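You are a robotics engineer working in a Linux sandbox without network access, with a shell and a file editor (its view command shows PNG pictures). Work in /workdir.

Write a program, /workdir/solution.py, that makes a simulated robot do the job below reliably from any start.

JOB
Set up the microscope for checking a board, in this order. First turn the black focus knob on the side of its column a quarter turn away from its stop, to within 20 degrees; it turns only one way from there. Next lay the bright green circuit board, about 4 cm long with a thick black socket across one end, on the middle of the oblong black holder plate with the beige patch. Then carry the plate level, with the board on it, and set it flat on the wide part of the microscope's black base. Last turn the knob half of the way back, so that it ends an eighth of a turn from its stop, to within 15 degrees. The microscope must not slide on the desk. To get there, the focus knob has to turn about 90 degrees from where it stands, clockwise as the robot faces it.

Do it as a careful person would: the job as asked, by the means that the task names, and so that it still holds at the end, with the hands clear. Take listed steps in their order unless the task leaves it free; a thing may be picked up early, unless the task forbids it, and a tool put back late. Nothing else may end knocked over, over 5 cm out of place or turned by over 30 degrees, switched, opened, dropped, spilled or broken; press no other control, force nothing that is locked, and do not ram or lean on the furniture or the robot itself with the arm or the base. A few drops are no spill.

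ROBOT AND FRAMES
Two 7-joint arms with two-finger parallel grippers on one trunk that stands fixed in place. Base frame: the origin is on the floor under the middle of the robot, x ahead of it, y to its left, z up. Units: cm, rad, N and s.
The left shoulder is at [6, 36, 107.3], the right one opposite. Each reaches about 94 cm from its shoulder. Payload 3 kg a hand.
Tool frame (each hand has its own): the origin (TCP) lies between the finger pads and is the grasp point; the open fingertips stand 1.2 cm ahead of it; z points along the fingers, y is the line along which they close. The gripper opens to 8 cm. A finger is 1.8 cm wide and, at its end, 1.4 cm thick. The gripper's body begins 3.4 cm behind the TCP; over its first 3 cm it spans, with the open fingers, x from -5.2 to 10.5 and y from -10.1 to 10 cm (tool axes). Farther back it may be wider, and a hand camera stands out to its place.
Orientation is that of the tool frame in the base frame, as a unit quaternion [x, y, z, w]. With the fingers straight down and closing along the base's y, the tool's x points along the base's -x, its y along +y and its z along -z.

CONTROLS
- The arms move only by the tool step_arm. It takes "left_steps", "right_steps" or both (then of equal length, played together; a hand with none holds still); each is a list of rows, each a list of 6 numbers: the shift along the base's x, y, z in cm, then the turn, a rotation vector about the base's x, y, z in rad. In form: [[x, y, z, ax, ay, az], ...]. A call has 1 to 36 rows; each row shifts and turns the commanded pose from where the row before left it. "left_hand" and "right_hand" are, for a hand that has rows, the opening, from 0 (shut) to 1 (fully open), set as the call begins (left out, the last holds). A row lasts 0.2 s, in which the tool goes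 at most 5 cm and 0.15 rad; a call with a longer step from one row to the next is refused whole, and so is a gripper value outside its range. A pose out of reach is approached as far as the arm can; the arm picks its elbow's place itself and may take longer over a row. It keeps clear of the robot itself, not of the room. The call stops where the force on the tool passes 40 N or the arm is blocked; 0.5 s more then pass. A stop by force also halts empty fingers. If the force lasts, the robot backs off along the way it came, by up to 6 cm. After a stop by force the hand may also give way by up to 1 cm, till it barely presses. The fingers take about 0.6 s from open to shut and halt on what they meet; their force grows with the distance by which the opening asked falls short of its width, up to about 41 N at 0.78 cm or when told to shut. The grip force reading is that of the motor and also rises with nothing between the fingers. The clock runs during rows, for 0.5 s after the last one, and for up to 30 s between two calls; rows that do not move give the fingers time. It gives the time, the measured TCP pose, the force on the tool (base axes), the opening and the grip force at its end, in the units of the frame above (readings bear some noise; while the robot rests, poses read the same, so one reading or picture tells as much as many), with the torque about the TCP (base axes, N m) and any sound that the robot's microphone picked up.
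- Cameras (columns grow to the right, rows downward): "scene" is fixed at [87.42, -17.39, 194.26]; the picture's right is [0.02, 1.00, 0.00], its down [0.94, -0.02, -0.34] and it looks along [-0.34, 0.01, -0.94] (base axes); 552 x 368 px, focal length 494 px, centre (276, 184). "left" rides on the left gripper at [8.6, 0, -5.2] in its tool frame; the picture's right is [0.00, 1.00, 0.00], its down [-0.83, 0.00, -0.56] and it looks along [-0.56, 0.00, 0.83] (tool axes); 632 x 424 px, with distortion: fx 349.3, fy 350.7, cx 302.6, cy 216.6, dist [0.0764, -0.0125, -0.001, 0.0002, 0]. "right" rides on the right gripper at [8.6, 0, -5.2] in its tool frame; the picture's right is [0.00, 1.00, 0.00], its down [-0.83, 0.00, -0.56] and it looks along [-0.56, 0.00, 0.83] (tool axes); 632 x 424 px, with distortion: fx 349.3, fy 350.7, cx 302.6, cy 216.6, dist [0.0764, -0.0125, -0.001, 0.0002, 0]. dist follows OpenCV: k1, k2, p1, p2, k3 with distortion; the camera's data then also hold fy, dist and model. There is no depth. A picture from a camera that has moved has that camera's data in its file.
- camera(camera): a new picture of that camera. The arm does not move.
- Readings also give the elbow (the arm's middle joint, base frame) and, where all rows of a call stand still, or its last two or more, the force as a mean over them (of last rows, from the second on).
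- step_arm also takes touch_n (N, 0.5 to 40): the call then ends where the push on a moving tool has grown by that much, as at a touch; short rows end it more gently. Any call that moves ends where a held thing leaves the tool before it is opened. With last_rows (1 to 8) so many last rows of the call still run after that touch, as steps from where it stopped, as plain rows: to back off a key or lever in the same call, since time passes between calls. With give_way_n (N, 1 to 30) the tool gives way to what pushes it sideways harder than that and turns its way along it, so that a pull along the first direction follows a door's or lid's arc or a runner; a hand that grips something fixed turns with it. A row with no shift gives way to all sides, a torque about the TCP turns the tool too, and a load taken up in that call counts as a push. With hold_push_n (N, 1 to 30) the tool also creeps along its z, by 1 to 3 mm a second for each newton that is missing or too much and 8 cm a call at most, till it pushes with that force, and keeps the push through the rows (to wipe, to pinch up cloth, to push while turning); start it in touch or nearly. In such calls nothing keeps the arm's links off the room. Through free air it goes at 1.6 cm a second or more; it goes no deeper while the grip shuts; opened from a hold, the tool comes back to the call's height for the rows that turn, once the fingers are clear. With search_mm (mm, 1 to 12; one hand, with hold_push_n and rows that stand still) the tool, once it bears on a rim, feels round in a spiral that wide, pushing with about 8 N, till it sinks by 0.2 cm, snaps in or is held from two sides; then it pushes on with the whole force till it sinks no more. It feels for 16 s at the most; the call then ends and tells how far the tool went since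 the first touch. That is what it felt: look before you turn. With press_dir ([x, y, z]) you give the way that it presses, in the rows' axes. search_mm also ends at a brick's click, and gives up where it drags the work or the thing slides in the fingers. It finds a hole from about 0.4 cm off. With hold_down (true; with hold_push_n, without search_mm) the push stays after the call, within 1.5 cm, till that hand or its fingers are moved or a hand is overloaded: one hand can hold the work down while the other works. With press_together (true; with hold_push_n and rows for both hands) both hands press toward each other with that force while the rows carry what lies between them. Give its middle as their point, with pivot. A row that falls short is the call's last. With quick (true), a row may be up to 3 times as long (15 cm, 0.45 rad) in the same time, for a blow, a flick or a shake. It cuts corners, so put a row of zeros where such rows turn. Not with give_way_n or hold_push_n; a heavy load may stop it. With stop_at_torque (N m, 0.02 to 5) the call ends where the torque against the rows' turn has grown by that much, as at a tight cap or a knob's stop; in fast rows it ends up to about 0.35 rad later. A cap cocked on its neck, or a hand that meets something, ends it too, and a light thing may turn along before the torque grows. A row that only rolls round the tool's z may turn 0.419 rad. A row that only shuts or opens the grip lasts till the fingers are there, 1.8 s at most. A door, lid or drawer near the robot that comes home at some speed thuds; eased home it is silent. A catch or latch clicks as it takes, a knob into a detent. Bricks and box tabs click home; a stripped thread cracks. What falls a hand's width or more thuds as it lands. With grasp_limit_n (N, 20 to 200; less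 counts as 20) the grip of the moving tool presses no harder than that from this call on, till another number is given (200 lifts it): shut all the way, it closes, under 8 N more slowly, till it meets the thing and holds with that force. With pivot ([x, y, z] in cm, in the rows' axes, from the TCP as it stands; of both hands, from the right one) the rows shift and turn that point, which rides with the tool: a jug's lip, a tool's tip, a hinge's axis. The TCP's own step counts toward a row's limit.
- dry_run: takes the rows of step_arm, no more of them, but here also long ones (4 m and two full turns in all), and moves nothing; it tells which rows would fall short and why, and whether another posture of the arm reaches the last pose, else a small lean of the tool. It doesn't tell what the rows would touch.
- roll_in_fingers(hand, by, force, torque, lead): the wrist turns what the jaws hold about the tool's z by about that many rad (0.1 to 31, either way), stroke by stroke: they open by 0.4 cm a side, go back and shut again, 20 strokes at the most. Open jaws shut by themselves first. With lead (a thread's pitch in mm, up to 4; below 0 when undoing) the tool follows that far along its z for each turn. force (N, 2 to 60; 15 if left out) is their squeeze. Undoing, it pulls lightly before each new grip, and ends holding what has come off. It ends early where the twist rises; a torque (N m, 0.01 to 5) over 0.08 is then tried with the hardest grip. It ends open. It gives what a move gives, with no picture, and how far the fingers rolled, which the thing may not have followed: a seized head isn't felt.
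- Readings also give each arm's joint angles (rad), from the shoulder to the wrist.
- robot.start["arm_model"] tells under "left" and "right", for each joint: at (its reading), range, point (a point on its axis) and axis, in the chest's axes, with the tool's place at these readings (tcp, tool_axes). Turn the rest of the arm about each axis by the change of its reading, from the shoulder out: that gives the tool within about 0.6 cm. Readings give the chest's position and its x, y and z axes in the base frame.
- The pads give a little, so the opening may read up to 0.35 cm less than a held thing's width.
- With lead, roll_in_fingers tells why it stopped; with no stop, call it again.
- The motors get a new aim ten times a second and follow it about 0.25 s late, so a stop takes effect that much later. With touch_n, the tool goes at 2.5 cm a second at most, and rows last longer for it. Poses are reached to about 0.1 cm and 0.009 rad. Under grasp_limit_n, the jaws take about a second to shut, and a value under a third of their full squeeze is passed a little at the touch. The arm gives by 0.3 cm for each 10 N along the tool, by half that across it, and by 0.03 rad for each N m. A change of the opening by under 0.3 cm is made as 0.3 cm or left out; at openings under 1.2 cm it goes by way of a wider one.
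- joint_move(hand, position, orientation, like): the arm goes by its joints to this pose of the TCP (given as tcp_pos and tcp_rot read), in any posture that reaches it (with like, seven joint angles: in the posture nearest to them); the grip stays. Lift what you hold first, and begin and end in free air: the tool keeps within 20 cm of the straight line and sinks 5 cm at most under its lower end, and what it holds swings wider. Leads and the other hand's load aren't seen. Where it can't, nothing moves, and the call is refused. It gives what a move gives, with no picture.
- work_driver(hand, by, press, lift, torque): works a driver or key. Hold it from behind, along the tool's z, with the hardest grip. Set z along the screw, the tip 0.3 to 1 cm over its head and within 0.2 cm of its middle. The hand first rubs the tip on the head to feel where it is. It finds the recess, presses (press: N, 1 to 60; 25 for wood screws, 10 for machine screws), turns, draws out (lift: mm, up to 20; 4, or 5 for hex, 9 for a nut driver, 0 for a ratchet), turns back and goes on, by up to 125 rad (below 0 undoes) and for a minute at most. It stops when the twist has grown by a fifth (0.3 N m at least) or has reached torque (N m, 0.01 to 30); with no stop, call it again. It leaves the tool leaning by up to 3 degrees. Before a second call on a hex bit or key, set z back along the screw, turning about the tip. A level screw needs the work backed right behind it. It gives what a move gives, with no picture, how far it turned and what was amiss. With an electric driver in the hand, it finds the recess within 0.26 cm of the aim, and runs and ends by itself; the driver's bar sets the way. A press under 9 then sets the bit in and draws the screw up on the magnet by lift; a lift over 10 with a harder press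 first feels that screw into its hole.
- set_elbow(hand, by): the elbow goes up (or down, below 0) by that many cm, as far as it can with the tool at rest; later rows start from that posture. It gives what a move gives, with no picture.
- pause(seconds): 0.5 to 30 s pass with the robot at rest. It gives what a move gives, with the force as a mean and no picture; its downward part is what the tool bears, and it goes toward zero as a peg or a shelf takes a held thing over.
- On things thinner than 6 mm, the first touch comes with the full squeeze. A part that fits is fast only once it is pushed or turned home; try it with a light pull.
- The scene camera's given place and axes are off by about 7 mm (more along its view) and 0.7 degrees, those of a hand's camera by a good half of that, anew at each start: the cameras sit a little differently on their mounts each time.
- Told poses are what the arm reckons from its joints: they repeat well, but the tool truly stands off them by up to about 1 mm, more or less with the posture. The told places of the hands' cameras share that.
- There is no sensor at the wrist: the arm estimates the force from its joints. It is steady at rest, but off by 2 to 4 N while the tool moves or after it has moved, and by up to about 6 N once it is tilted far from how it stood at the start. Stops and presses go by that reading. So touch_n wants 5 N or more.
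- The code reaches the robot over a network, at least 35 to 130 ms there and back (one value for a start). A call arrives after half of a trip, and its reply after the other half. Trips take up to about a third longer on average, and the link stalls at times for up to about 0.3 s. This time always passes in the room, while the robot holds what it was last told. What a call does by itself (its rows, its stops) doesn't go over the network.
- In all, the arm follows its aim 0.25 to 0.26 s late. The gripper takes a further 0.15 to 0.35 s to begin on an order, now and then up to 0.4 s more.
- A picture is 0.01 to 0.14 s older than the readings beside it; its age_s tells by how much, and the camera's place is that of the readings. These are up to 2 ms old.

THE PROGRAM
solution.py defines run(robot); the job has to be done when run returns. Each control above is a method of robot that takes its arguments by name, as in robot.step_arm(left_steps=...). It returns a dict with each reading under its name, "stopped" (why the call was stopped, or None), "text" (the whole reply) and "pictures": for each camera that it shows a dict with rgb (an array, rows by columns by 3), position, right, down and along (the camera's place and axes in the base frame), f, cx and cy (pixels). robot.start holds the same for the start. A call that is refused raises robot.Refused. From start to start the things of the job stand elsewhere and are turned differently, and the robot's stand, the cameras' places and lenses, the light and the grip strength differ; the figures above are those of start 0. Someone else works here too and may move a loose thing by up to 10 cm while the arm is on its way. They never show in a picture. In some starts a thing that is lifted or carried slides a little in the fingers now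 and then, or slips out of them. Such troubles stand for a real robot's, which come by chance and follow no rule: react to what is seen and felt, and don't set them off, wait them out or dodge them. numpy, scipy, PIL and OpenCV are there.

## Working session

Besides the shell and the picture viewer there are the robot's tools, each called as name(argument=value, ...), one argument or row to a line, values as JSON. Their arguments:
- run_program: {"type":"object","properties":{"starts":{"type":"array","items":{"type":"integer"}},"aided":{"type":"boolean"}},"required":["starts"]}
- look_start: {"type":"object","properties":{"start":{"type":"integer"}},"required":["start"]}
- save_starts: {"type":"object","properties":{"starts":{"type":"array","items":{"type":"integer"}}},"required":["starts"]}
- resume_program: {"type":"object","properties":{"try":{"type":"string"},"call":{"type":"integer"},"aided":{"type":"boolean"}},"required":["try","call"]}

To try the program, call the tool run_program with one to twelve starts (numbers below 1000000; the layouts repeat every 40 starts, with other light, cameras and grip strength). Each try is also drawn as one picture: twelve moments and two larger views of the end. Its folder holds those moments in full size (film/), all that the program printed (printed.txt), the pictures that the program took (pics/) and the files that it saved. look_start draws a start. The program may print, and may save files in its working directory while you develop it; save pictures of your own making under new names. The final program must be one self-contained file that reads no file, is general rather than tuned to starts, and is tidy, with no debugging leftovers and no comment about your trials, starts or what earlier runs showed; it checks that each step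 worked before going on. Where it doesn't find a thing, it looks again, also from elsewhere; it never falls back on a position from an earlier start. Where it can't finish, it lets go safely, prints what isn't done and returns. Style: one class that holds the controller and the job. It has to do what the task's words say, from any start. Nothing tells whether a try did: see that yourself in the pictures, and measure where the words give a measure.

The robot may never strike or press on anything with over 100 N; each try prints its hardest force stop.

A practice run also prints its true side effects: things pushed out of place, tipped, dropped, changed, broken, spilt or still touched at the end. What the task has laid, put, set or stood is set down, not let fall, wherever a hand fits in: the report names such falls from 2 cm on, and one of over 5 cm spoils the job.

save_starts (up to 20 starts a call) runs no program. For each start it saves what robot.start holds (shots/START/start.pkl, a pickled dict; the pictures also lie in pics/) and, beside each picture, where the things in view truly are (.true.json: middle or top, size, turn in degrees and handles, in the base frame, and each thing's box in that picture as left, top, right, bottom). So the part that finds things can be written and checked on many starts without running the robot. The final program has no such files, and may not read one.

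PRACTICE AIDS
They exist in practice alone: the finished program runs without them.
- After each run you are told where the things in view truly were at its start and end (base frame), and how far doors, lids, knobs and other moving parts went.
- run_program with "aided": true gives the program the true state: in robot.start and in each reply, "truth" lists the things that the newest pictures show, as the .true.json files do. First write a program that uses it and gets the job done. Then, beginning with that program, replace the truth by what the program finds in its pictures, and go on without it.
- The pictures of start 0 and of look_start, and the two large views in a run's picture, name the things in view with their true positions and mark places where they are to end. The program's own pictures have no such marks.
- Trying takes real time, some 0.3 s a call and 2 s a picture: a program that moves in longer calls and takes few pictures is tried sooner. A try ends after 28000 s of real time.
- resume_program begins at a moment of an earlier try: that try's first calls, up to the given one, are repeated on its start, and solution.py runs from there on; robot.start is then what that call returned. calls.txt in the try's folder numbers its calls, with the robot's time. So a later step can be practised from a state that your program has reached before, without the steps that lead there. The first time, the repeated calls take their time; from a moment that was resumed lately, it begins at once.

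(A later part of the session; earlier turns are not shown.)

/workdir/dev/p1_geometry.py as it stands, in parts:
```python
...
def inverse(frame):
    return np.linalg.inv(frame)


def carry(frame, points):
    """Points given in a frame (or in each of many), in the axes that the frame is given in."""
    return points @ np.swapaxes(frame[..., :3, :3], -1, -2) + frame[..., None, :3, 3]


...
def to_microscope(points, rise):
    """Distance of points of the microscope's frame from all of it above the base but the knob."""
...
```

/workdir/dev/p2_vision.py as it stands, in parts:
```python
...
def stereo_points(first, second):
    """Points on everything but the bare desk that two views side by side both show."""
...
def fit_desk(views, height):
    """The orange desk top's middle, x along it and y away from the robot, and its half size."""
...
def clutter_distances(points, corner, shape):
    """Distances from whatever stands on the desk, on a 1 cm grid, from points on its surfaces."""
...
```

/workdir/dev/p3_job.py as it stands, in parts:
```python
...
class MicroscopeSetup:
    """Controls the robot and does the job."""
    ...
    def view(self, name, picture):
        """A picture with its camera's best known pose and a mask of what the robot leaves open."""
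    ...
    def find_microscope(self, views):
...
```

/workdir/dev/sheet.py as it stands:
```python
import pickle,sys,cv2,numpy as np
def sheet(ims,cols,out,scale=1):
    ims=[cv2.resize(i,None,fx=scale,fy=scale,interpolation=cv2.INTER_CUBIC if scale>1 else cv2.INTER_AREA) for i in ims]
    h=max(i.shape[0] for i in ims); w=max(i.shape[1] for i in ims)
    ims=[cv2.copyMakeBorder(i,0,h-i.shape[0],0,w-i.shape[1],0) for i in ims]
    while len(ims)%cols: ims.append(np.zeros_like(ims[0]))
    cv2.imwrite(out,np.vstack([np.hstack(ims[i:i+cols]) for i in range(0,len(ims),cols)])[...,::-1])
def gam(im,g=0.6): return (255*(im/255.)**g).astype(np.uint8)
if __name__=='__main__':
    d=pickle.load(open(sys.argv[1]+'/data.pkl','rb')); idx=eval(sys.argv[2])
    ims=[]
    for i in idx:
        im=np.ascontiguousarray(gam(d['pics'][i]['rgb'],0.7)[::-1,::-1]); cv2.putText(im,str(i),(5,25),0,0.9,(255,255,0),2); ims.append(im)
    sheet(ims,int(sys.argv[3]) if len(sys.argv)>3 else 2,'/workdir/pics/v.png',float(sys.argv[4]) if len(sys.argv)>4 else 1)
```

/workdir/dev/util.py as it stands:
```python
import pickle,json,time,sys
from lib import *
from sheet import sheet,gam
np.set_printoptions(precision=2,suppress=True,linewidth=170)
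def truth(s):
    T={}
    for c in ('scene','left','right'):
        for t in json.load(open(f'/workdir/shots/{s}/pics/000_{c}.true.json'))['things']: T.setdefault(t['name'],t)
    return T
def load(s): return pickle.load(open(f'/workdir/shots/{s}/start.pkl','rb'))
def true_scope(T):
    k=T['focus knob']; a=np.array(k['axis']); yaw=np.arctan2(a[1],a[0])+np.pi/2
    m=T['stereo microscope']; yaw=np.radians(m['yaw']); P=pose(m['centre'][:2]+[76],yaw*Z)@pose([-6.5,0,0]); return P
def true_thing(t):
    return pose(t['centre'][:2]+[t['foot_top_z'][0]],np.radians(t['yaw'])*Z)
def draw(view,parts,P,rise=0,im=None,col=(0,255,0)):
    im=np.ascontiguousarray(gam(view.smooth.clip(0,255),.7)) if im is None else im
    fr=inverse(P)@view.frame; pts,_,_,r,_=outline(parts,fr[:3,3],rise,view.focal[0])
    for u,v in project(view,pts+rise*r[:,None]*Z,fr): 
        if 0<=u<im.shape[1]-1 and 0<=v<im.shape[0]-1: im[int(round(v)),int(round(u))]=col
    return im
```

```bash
        if self.holds(grip) and self.move(shifted(place @ grip.tool, 0.8 * Z), step=0.5, touch_n=7):
            self.touch_down(1.6)
        self.release(thing, grip)

    def release(self, thing, grip):
        rider = inverse(self.plate.pose) @ self.board.pose
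        place = self.tool(self.working) @ inverse(grip.tool)
        thing.pose = level(place, self.support(thing, place))
        if thing is self.plate:
            self.board.pose = thing.pose @ rider
        self.set_fingers(grip.opening)
        self.holding = None
        self.move(backed(self.tool(self.working)), step=1)
        self.set_fingers(FULL_OPENING)
        view = self.look()
        for each in (self.plate, self.board):
            self.locate(each, [view], each.pose[:3, 3], 8)

    def lay_board(self):
        board, plate = self.board, self.plate
        grips = [top_grip(SOCKET, quarter * np.pi / 2, lean, SOCKET_SIZE[1 - quarter % 2],
                          play=0.9, lift=0.2, force=20, cost=3 * (quarter % 2) + 5 * abs(lean))
                 for quarter in range(4) for lean in (0, -0.3, 0.3)]
        ways = []
        for grip, quarter, height in product(grips, range(4), (3, 12)):
            place = plate.pose @ pose(PLATE_MIDDLE, quarter * np.pi / 2 * Z)
            top = self.desk_height + height
            ways.append(self.carrying(board, grip, [level(board.pose, top), level(place, top), place],
                                      height / 3))
        way = self.plan(ways)
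        if way is None:
            raise RuntimeError("no grip takes the board to the plate")
        if not self.take(board, way):
            return
        home, offset = board.pose, inverse(plate.pose) @ way.route[-1]
        if self.move(*way.keys[2:4], step=1.5):
            view = self.look()
            hide(view, [carry(way.route[1], np.vstack([part.corners for part in board.parts]))])
            if self.locate(plate, [view], plate.pose[:3, 3], 10):
                place = plate.pose @ offset
                if gap(place, way.route[-1])[0] < 2 and self.move(
                        level(place, way.route[1][2, 3]) @ way.grip.tool):
                    return self.put_down(board, way.grip, place)
            if self.holds(way.grip):
                self.move(way.keys[2], step=1.5)
        self.put_down(board, way.grip, home)

    def base_routes(self):
        """Places for the plate on the base, each with a pose to come from and a cost."""
        routes = []
        for side, shift, (front, aside) in product((-1, 1), (0.8, 1.6), ((0, 20), (8, 15), (13, 0))):
            place = self.microscope @ pose([PLATE_SPOT, side * shift, BASE_TOP], side * np.pi / 2 * Z)
            entry = shifted(place, self.microscope[:3, :2] @ [front, side * aside])
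            routes.append((place, entry, shift))
        return routes

    def desk_routes(self):
        raise RuntimeError("no grip takes the plate to the base")

    def carry_plate(self, routes):
        """Carries the plate on the best of some routes; False if the arms can do none of them."""
        plate = self.plate
        height = self.microscope[2, 3] + BASE_TOP + 1.3
        lifted = level(plate.pose, height)
        ways = []
        for end, lean, (place, entry, cost) in product((0, 1), (0.3, 0.44), routes):
            flip = pose(turn=end * np.pi * Z)
            grip = top_grip(flip[:3, 0] * 5.8, end * np.pi, lean, PLATE_SIZE[1],
                            play=1, lift=0.1, force=200, cost=0)
            place, entry = place @ flip, level(entry @ flip, height)
            turn = wrapped(heading(entry) - heading(lifted))
            for angle, detour in product({turn, turn - np.sign(turn) * 2 * np.pi}, (0, -8, 8)):
                if abs(angle) < 5:
                    middle = pose((lifted[:3, 3] + entry[:3, 3]) / 2 + detour * self.desk[:3, 1],
                                  (heading(lifted) + angle / 2) * Z)
                    length = gap(lifted, middle)[0] + gap(middle, entry)[0] + gap(entry, place)[0]
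                    ways.append(self.carrying(plate, grip, [lifted, middle, entry, level(place, height), place],
                                              cost + length / 30 + abs(angle) / 4))
        way = self.plan(ways)
        if way is None:
            return False
        if not self.take(plate, way):
            return True
        if self.move(way.keys[2], step=0.5) and self.move(*way.keys[3:5], step=1.5, turn=0.06):
            self.look()
            if self.move(way.keys[5], step=1, touch_n=8):
                self.put_down(plate, way.grip, way.route[-1])
                return True
        if self.holds(way.grip):
            self.touch_down(4)
        self.release(plate, way.grip)
        return True


def run(robot):
    MicroscopeSetup(robot).run()
EOF
cat > tail.py <<'EOF'


# ==== debugging tail (not part of the final program)
import pickle, time, traceback, functools
np.set_printoptions(precision=2, suppress=True, linewidth=200)
LOG = []
def _say(*a): LOG.append(" ".join(str(x) for x in a))
def _p(P): return "None" if P is None else f"({P[0,3]:.2f},{P[1,3]:.2f},{P[2,3]:.2f}|{np.degrees(heading(P)):.1f} t{np.degrees(np.arccos(min(1,abs(P[2,2])))):.1f})"
class _Recorder:
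    def __init__(s, robot):
        s.robot, s.start, s.Refused, s.calls = robot, robot.start, robot.Refused, []
    def __getattr__(s, name):
        def f(**k):
            try: r = getattr(s.robot, name)(**k)
            except s.Refused as e:
                s.calls.append((name, k, e.args)); _say("REFUSED", name, e); raise
            s.calls.append((name, k, r))
            if r.get("stopped"): _say(f"  [{len(s.calls)}] stopped", name, {a: b for a, b in k.items() if "steps" not in a}, r["stopped"][:110])
            if name == "camera" and r.get("truth"):
                T = r["truth"]; T = T["things"] if isinstance(T, dict) else T
                _say(f"  [{len(s.calls)}] pic", k["camera"], "truth:", [(t["name"][:7], t.get("centre"), t.get("yaw", t.get("now")), t.get("tilt")) for t in T if t["name"] in ("green test board", "black board holder", "focus knob")])
            elif name == "camera": _say(f"  [{len(s.calls)}] pic", k["camera"])
            return r
        return f
def _wrap(name, show):
    old = getattr(MicroscopeSetup, name)
    @functools.wraps(old)
    def new(self, *a, **k):
        t = time.process_time(); r = old(self, *a, **k); _say(f"{name} [{len(self.robot.calls)}] t={self.readings['time']:.0f} cpu={time.process_time()-t:.1f}", show(self, r, *a)); return r
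    setattr(MicroscopeSetup, name, new)
def _way(w):
    if w is None: return "NONE"
    s = f"{w.hand} cost {w.cost:.2f} q {w.posture} first {w.keys[0][:3,3]} z {w.keys[0][:3,2]} x {w.keys[0][:3,0]}"
    if hasattr(w, "route"): s += f" width {w.grip.width} route " + " ".join(_p(p) for p in w.route)
    if hasattr(w, "degrees"): s += f" deg {w.degrees:.0f} standoff {w.standoff} lean {np.degrees(np.arcsin(w.grip[1,0])):.0f}"
    return s
_wrap("plan", lambda s, r, w, *a: f"n={len(w)} " + _way(r))
_wrap("route", lambda s, r, h, g: f"{h} {len(r)} segments")
_wrap("locate", lambda s, r, t, *a: f"{t.name} {r} {_p(t.pose)}")
_wrap("find_microscope", lambda s, r, v: f"{r} {_p(s.microscope)}")
_wrap("stroke", lambda s, r, w: f"knob {s.knob_degrees:.1f} scope {_p(s.microscope)}")
_wrap("take", lambda s, r, t, w: f"{t.name} {r} width {s.opening(w.hand)}")
_wrap("touch_down", lambda s, r, d: f"{r:.2f} of {d:.2f} tcp {s.tool(s.working)[:3,3]}")
_wrap("survey", lambda s, r: f"desk {_p(s.desk)} {s.desk_half} walls {s.walls} rests {[q[0] for q in s.rests.values()]} mounts {[(inverse(m.told) @ m.true)[:3,3] for m in s.mounts.values()]}")
_fit = fit_shape
def fit_shape(parts, start, rise, *a):
    r = _fit(parts, start, rise, *a); _say(f"    fit n={len(parts)} {_p(start)} -> {_p(r[0])} rise {rise:.2f}->{r[1]:.3f} share {r[2]:.2f}", f"like {likeness(a[1], PLATE_PATTERN if len(parts) == 3 else BOARD_PATTERN, r[0]):.2f}" if len(parts) < 4 else ""); return r
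def run(robot):
    rec = _Recorder(robot); job = MicroscopeSetup(rec)
    try: job.run()
    except Exception:
        _say(traceback.format_exc()); print(traceback.format_exc()[-600:])
    finally:
        open("log.txt", "w").write("\n".join(LOG) + "\n")
        pickle.dump(dict(start=robot.start, calls=rec.calls), open("calls.pkl", "wb"))
EOF
./build.sh && python -c "import lib" && df -h /workdir | tail -1
```

```text
/dev/vda        252G  1.7G   80G   3% /
```

run_program(
  starts=[28],
  aided=true,
)

```text
start 28: the program ran to its end; ended at 110 s after 69 calls; force stops 0; side effects: none; picture: runs/009_start28/film.png
truly, at the start (base frame, cm): focus knob middle [60.9, -22.4, 96.0], turned to -0.0 degrees (shut 0.0, open 300.0); green test board middle [57.3, 24.0, 76.3], turned 156.0 degrees; board holder top [55.6, 11.6, 76.8], turned -60.0 degrees; black board holder middle [55.3, 11.4, 76.5], turned -60.0 degrees; stereo microscope middle [54.4, -26.6, 92.6], turned 180.0 degrees; microscope light key middle [60.9, -26.5, 109.4], slid to -0.0 (shut 0.0, open 0.2); microscope head middle [52.7, -27.1, 97.2], slid to -0.0 (shut 0.0, open 5.0)
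truly, at the end (base frame, cm): focus knob middle [60.9, -22.4, 97.5], turned to 89.3 degrees (shut 0.0, open 300.0); green test board middle [55.4, 11.3, 77.2], turned -151.0 degrees; board holder top [55.6, 11.6, 76.8], turned -60.0 degrees; black board holder middle [55.3, 11.4, 76.5], turned -60.0 degrees; stereo microscope middle [54.4, -26.6, 92.6], turned 180.0 degrees; blue phone battery middle [67.5, 8.1, 76.2], turned 94.0 degrees; blue screen cloth middle [66.9, 17.2, 76.3], its own corners [[70.8, 13.2, 76.3], [70.8, 21.0, 76.3], [63.0, 21.2, 76.3], [63.0, 13.4, 76.3]], 100% lying open; alcohol pump dish middle [68.5, 24.5, 83.8], slid to -0.0 (shut 0.0, open 0.6); alcohol pump pot middle [68.5, 24.5, 79.4], turned 90.0 degrees; rosin pot lid middle [75.1, 13.3, 78.7], turned 90.0 degrees; amber rosin pot middle [75.1, 13.3, 77.1], turned 90.0 degrees; first organiser lid middle [77.6, 16.3, 77.7], turned to -0.0 degrees (shut 0.0, open 120.0); second organiser lid middle [77.6, 18.7, 77.7], turned to -0.0 degrees (shut 0.0, open 120.0); small plastic sleeve middle [78.3, 10.2, 76.0], its own corners [[74.1, 7.3, 76.0], [83.4, 9.7, 76.0], [82.6, 13.2, 76.0], [73.3, 10.8, 76.0]], 100% lying open; white plastic sleeve middle [77.9, 3.3, 76.0], its own corners [[72.1, -4.0, 76.1], [87.0, 1.7, 76.0], [83.6, 10.7, 76.0], [68.7, 5.0, 76.0]], 100% lying open; third organiser lid middle [77.7, 21.1, 77.7], turned to -0.0 degrees (shut 0.0, open 120.0)
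truly, parts that move: focus knob turns from 0 (shut) to 300 (open) degrees: -0 at the start, -0 to 89.3 on the way, 89.3 at the end; microscope light key slides from 0 (shut) to 2 (open) mm: -0 at the start, -0 to -0 on the way, -0 at the end; microscope head slides from 0 (shut) to 50 (open) mm: -0 at the start, -0 to 14.9 on the way, 14.9 at the end; alcohol pump dish slides from 0 (shut) to 6 (open) mm: -0 at the start, -0 to -0 on the way, -0 at the end; fifth organiser lid turns from 0 (shut) to 120 (open) degrees: -0 at the start, -0 to -0 on the way, -0 at the end; fourth organiser lid turns from 0 (shut) to 120 (open) degrees: -0 at the start, -0 to -0 on the way, -0 at the end; third organiser lid turns from 0 (shut) to 120 (open) degrees: -0 at the start, -0 to -0 on the way, -0 at the end; second organiser lid turns from 0 (shut) to 120 (open) degrees: -0 at the start, -0 to -0 on the way, -0 at the end
Not done, as no grip takes the plate to the base: put the board on the plate and the plate on the base; turn the knob half of the way back; take the hands clear
```

```bash
cd /workdir && cat runs/009_start28/log.txt | cut -c1-330
```

```text
route [0] t=0 cpu=0.0 left 2 segments
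route [2] t=4 cpu=0.0 right 1 segments
plan [3] t=6 cpu=0.1 n=84 left cost 0.09 q [ 0.19 -0.55  0.17  2.29  0.13  1.5   0.32] first [ 39.24  20.38 118.48] z [-0.11  0.   -0.99] x [-0.99 -0.    0.11]
route [3] t=6 cpu=0.0 left 1 segments
  [6] pic left truth: [('focus k', [60.9, -22.4, 96.0], -0.0, None), ('green t', [57.3, 24.0, 76.3], 156.0, 0), ('black b', [55.3, 11.4, 76.5], -60.0, 0)]
  [9] pic left truth: [('focus k', [60.9, -22.4, 96.0], -0.0, None), ('green t', [57.3, 24.0, 76.3], 156.0, 0), ('black b', [55.3, 11.4, 76.5], -60.0, 0)]
plan [9] t=12 cpu=0.1 n=84 left cost 0.41 q [0.8  0.12 0.15 1.61 0.07 1.47 0.94] first [ 39.24 -12.37 118.48] z [-0.11  0.   -0.99] x [-0.99 -0.    0.11]
route [9] t=12 cpu=0.0 left 2 segments
  [13] pic left truth: [('focus k', [60.9, -22.4, 96.0], -0.0, None), ('green t', [57.3, 24.0, 76.3], 156.0, 0), ('black b', [55.3, 11.4, 76.5], -60.0, 0)]
  [16] pic left truth: [('focus k', [60.9, -22.4, 96.0], -0.0, None), ('green t', [57.3, 24.0, 76.3], 156.0, 0), ('black b', [55.3, 11.4, 76.5], -60.0, 0)]
plan [16] t=21 cpu=0.1 n=84 right cost 0.57 q [-0.16 -0.61 -0.07  2.34 -0.06  1.52 -0.21] first [ 39.24 -45.12 118.48] z [-0.11  0.   -0.99] x [-0.99 -0.    0.11]
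route [16] t=21 cpu=0.0 left 2 segments
route [18] t=24 cpu=0.0 right 1 segments
  [21] pic right truth: [('focus k', [60.9, -22.4, 96.0], -0.0, None), ('green t', [57.3, 24.0, 76.3], 156.0, 0), ('black b', [55.3, 11.4, 76.5], -60.0, 0)]
  [24] pic right truth: [('focus k', [60.9, -22.4, 96.0], -0.0, None), ('green t', [57.3, 24.0, 76.3], 156.0, 0), ('black b', [55.3, 11.4, 76.5], -60.0, 0)]
    fit n=15 (60.00,-27.50,76.00|180.0 t0.0) -> (60.86,-26.61,75.80|180.0 t0.2) rise 0.00->-0.001 share 0.87 
    fit n=15 (21.00,12.50,76.00|90.0 t0.0) -> (21.12,10.99,77.35|82.5 t0.3) rise 0.00->0.000 share 0.12 
find_microscope [24] t=29 cpu=2.5 True (60.86,-26.61,75.80|180.0 t0.2)
    fit n=3 (54.59,11.47,75.80|-60.0 t0.0) -> (55.13,11.21,75.82|-60.3 t0.3) rise 0.00->0.000 share 0.90 like 0.92
    fit n=3 (55.10,10.96,75.80|-60.0 t0.0) -> (55.16,11.19,75.82|-60.3 t0.3) rise 0.00->0.000 share 0.91 like 0.92
    fit n=3 (68.65,-15.01,75.80|-67.5 t0.0) -> (68.49,-14.85,75.81|-73.1 t0.0) rise 0.00->0.000 share 0.12 like 0.73
locate [24] t=29 cpu=0.3 holder plate True (55.16,11.19,75.82|-60.3 t0.3)
    fit n=2 (57.10,23.76,75.80|157.5 t0.0) -> (57.18,23.84,75.79|156.3 t0.1) rise 0.00->0.000 share 0.71 like 0.86
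    fit n=2 (93.50,1.56,75.80|-67.5 t0.0) -> (93.40,1.63,75.78|-69.2 t0.1) rise 0.00->0.000 share 0.39 like 0.65
    fit n=2 (100.27,32.05,75.80|-7.5 t0.0) -> (99.91,32.03,75.79|-8.6 t0.0) rise 0.00->0.000 share 0.19 like 0.65
locate [24] t=29 cpu=0.4 circuit board True (57.18,23.84,75.79|156.3 t0.1)
survey [24] t=29 cpu=7.5 desk (62.00,-8.50,76.00|-90.0 t0.0) [65.5 27. ] walls [array([ 0.,  1., -0., 74.])] rests [np.float64(0.0), np.float64(0.0)] mounts [array([ 0.33, -0.54,  0.26]), array([ 0.1 ,  0.14, -0.76])]
plan [24] t=29 cpu=0.5 n=528 right cost 0.72 q [ 0.81  0.96 -0.1   1.26 -1.01  2.1  -0.01] first [ 60.92 -11.94  95.77] z [-0. -1.  0.] x [-0.71  0.    0.71] deg 90 standoff 10.0 lean 0
route [24] t=29 cpu=0.2 right 5 segments
  [32] pic right truth: [('focus k', [60.9, -22.4, 96.0], -0.0, None), ('green t', [57.3, 24.0, 76.3], 156.0, 0), ('black b', [55.3, 11.4, 76.5], -60.0, 0)]
    fit n=15 (60.86,-26.61,75.80|180.0 t0.2) -> (60.98,-26.72,76.06|179.9 t0.2) rise 0.00->-0.015 share 0.76 
  [40] pic right truth: [('focus k', [60.9, -22.4, 97.5], 89.3, None), ('green t', [57.3, 24.0, 76.3], 156.0, 0), ('black b', [55.3, 11.4, 76.5], -60.0, 0)]
    fit n=15 (60.98,-26.72,76.06|179.9 t0.2) -> (60.98,-26.72,76.06|179.9 t0.2) rise 1.50->1.460 share 0.79 
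    fit n=15 (60.98,-26.72,76.06|179.9 t0.2) -> (60.98,-26.72,76.06|179.9 t0.3) rise 0.75->0.621 share 0.46 
    fit n=15 (60.98,-26.72,76.06|179.9 t0.2) -> (60.98,-26.72,76.06|179.9 t0.3) rise 0.00->-0.060 share 0.36 
stroke [40] t=66 cpu=1.6 knob 89.8 scope (60.98,-26.72,76.06|179.9 t0.2)
plan [40] t=66 cpu=0.3 n=96 left cost 1.93 q [ 0.19  0.22  0.04  2.37 -0.02  0.55 -0.17] first [55.59 24.46 87.2 ] z [-0. -0. -1.] x [-0.92  0.4   0.  ] width 3.12 route (57.18,23.84,78.80|156.3 t0.0) (55.33,11.29,78.80|-150.3 t0.0) (55.33,11.29,76.61|-150.3 t0.3)
route [40] t=66 cpu=0.2 right 5 segments
route [45] t=74 cpu=0.0 left 2 segments
  [51] pic left truth: [('focus k', [60.9, -22.4, 97.5], 89.3, None), ('green t', [57.3, 24.0, 76.3], 156.0, 0), ('black b', [55.3, 11.4, 76.5], -60.0, 0)]
    fit n=2 (57.18,23.84,75.79|156.3 t0.1) -> (57.28,24.04,75.74|156.8 t0.5) rise 0.00->0.000 share 0.66 like 0.85
    fit n=2 (57.18,23.84,75.80|150.0 t0.0) -> (57.27,24.04,75.75|156.7 t0.5) rise 0.00->0.000 share 0.61 like 0.85
    fit n=2 (57.18,24.09,75.80|150.0 t0.0) -> (57.27,24.04,75.75|156.7 t0.5) rise 0.00->0.000 share 0.61 like 0.85
    fit n=2 (60.67,11.85,75.80|-165.0 t0.0) -> (60.52,11.89,75.80|-154.8 t0.0) rise 0.00->0.000 share 0.14 like 0.49
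locate [51] t=82 cpu=0.1 circuit board True (57.28,24.04,75.74|156.8 t0.5)
  [54] pic left truth: [('focus k', [60.9, -22.4, 97.5], 89.3, None), ('green t', [57.3, 24.0, 76.3], 156.0, 0), ('black b', [55.3, 11.4, 76.5], -60.0, 0)]
    fit n=2 (57.28,24.04,75.74|156.8 t0.5) -> (57.27,24.08,75.74|157.2 t0.8) rise 0.00->0.000 share 0.62 like 0.82
    fit n=2 (57.22,23.82,75.80|157.5 t0.0) -> (57.25,24.08,75.77|157.2 t0.6) rise 0.00->0.000 share 0.62 like 0.83
    fit n=2 (57.22,24.06,75.80|150.0 t0.0) -> (57.25,24.09,75.77|157.2 t0.5) rise 0.00->0.000 share 0.62 like 0.83
    fit n=2 (56.97,18.35,75.80|-150.0 t0.0) -> (56.45,18.62,75.80|-159.8 t0.0) rise 0.00->0.000 share 0.15 like 0.56
locate [54] t=84 cpu=0.1 circuit board True (57.25,24.08,75.77|157.2 t0.6)
  [56] stopped step_arm {'touch_n': 6} stopped in row 13 (left hand): the force on the tool changed by as much as was asked; the commanded pose now l
touch_down [56] t=89 cpu=0.0 0.96 of 1.70 tcp [55.68 24.67 77.19]
take [58] t=92 cpu=0.4 circuit board True width 3.11
  [61] pic left truth: [('focus k', [60.9, -22.4, 97.5], 89.3, None), ('green t', [55.3, 11.2, 79.2], -152.0, 1), ('black b', [55.3, 11.4, 76.5], -60.0, 0)]
    fit n=3 (55.16,11.19,75.82|-60.3 t0.3) -> (55.12,11.36,75.94|-59.8 t0.7) rise 0.00->0.000 share 0.83 like 0.61
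    fit n=3 (54.66,11.20,75.80|-60.0 t0.0) -> (55.12,11.36,75.94|-59.8 t0.6) rise 0.00->0.000 share 0.83 like 0.61
locate [61] t=96 cpu=0.1 holder plate True (55.12,11.36,75.94|-59.8 t0.6)
  [64] stopped step_arm {'touch_n': 6} stopped in row 13 (left hand): the force on the tool changed by as much as was asked; the commanded pose now l
touch_down [64] t=102 cpu=0.0 0.86 of 1.60 tcp [53.88 10.48 78.18]
  [69] pic left truth: [('focus k', [60.9, -22.4, 97.5], 89.3, None), ('green t', [55.4, 11.3, 77.2], -151.0, 1), ('black b', [55.3, 11.4, 76.5], -60.0, 0)]
    fit n=3 (55.12,11.36,75.94|-59.8 t0.6) -> (55.15,11.41,76.00|-60.0 t1.3) rise 0.00->0.000 share 0.84 like 0.85
    fit n=3 (54.69,11.91,75.80|-60.0 t0.0) -> (55.16,11.43,75.97|-60.0 t1.2) rise 0.00->0.000 share 0.83 like 0.85
    fit n=3 (55.19,11.41,75.80|-60.0 t0.0) -> (55.16,11.42,75.97|-60.0 t1.2) rise 0.00->0.000 share 0.84 like 0.85
    fit n=3 (55.19,11.91,75.80|-60.0 t0.0) -> (55.16,11.43,75.97|-60.0 t1.2) rise 0.00->0.000 share 0.83 like 0.85
locate [69] t=110 cpu=0.2 holder plate True (55.15,11.41,76.00|-60.0 t1.3)
    fit n=2 (55.32,11.42,76.74|-149.7 t0.0) -> (55.25,11.40,76.73|-150.0 t0.5) rise 0.00->0.000 share 0.60 like 0.82
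    fit n=2 (55.29,11.15,76.80|-150.0 t0.0) -> (55.23,11.38,76.77|-150.0 t0.5) rise 0.00->0.000 share 0.60 like 0.82
    fit n=2 (47.92,14.09,75.80|15.0 t0.0) -> (47.85,14.39,75.81|15.6 t0.0) rise 0.00->0.000 share 0.08 like 0.49
    fit n=2 (47.92,14.35,75.80|30.0 t0.0) -> (48.20,14.07,75.80|30.8 t0.0) rise 0.00->0.000 share 0.17 like 0.49
locate [69] t=110 cpu=0.1 circuit board True (55.25,11.40,76.73|-150.0 t0.5)
plan [69] t=110 cpu=0.0 n=216 NONE
```

```bash
cd /workdir/dev && cat > replay.py <<'EOF'
from util import *
import glob
def rundir(n): return glob.glob(f'/workdir/runs/{int(n):03d}_*')[0]
def record(n): return pickle.load(open(rundir(n)+'/calls.pkl','rb'))
def views_of(n,upto=10**9):
    """job with calibrated mounts and {call number: view} for a recorded try"""
    d=record(n); j=MicroscopeSetup(SimpleNamespace(start=d['start'])); V={}
    for c,p in d['start']['pictures'].items(): V[c]=j.view(c,p)
    for i,(name,k,r) in enumerate(d['calls'][:upto],1):
        if not isinstance(r,dict): continue
        if name=='camera':
            v=V[i]=j.view(k['camera'],r['pictures'][k['camera']]); v.rgb=r['pictures'][k['camera']]['rgb']; v.name=k['camera']; v.readings=j.readings
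            T=r.get('truth') or []; T=T['things'] if isinstance(T,dict) else T; v.truth={t['name']:t for t in T}
        elif 'left_tcp_pos' in r: j.readings=r
    return j,V
EOF
cat > t3.py <<'EOF'
from replay import *
j,V=views_of(sys.argv[1],30); ks=[k for k in V if isinstance(k,int)][:6]; pairs=[(V[a],V[b]) for a,b in zip(ks[::2],ks[1::2])]
j.desk,j.desk_half=fit_desk([V[c] for c in('scene','left','right')],76); j.find_microscope([p[0] for p in pairs])
ims=[p[0].rgb[::-1,::-1] for p in pairs]; P=[stereo_points(*p) for p in pairs]
def top(pts):
    c=np.rint((pts-j.desk[:3,3]+[50,80,0])*[3,3,1]).astype(int); ok=(c[:,:2]>=0).all(1)&(c[:,:2]<[330,480]).all(1)&(pts[:,2]>70); H=np.full((330,480),-3.); np.maximum.at(H,tuple(c[ok,:2].T),pts[ok,2]-76)
    return cv2.applyColorMap((np.clip((H+3)/15,0,1)*255).astype(np.uint8),cv2.COLORMAP_TURBO)[::-1,::-1,::-1]
ims+=[top(p) for p in P]
pts=np.vstack(P); corner=j.desk[:3,3]-[80,80,0]; D=clutter_distances(pts[to_microscope(carry(inverse(j.microscope),pts),0)>3.5],corner,(160,160,45))
H=(D<0).sum(2)[30:140]; ims.append(cv2.resize(cv2.applyColorMap((np.clip((H+3)/15,0,1)*255).astype(np.uint8),cv2.COLORMAP_TURBO)[::-1,::-1,::-1],None,fx=3,fy=3,interpolation=0))
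sheet([np.ascontiguousarray(i) for i in ims],3,'/workdir/pics/v.png')
EOF
python t3.py 9
```

```text
(no output)
```

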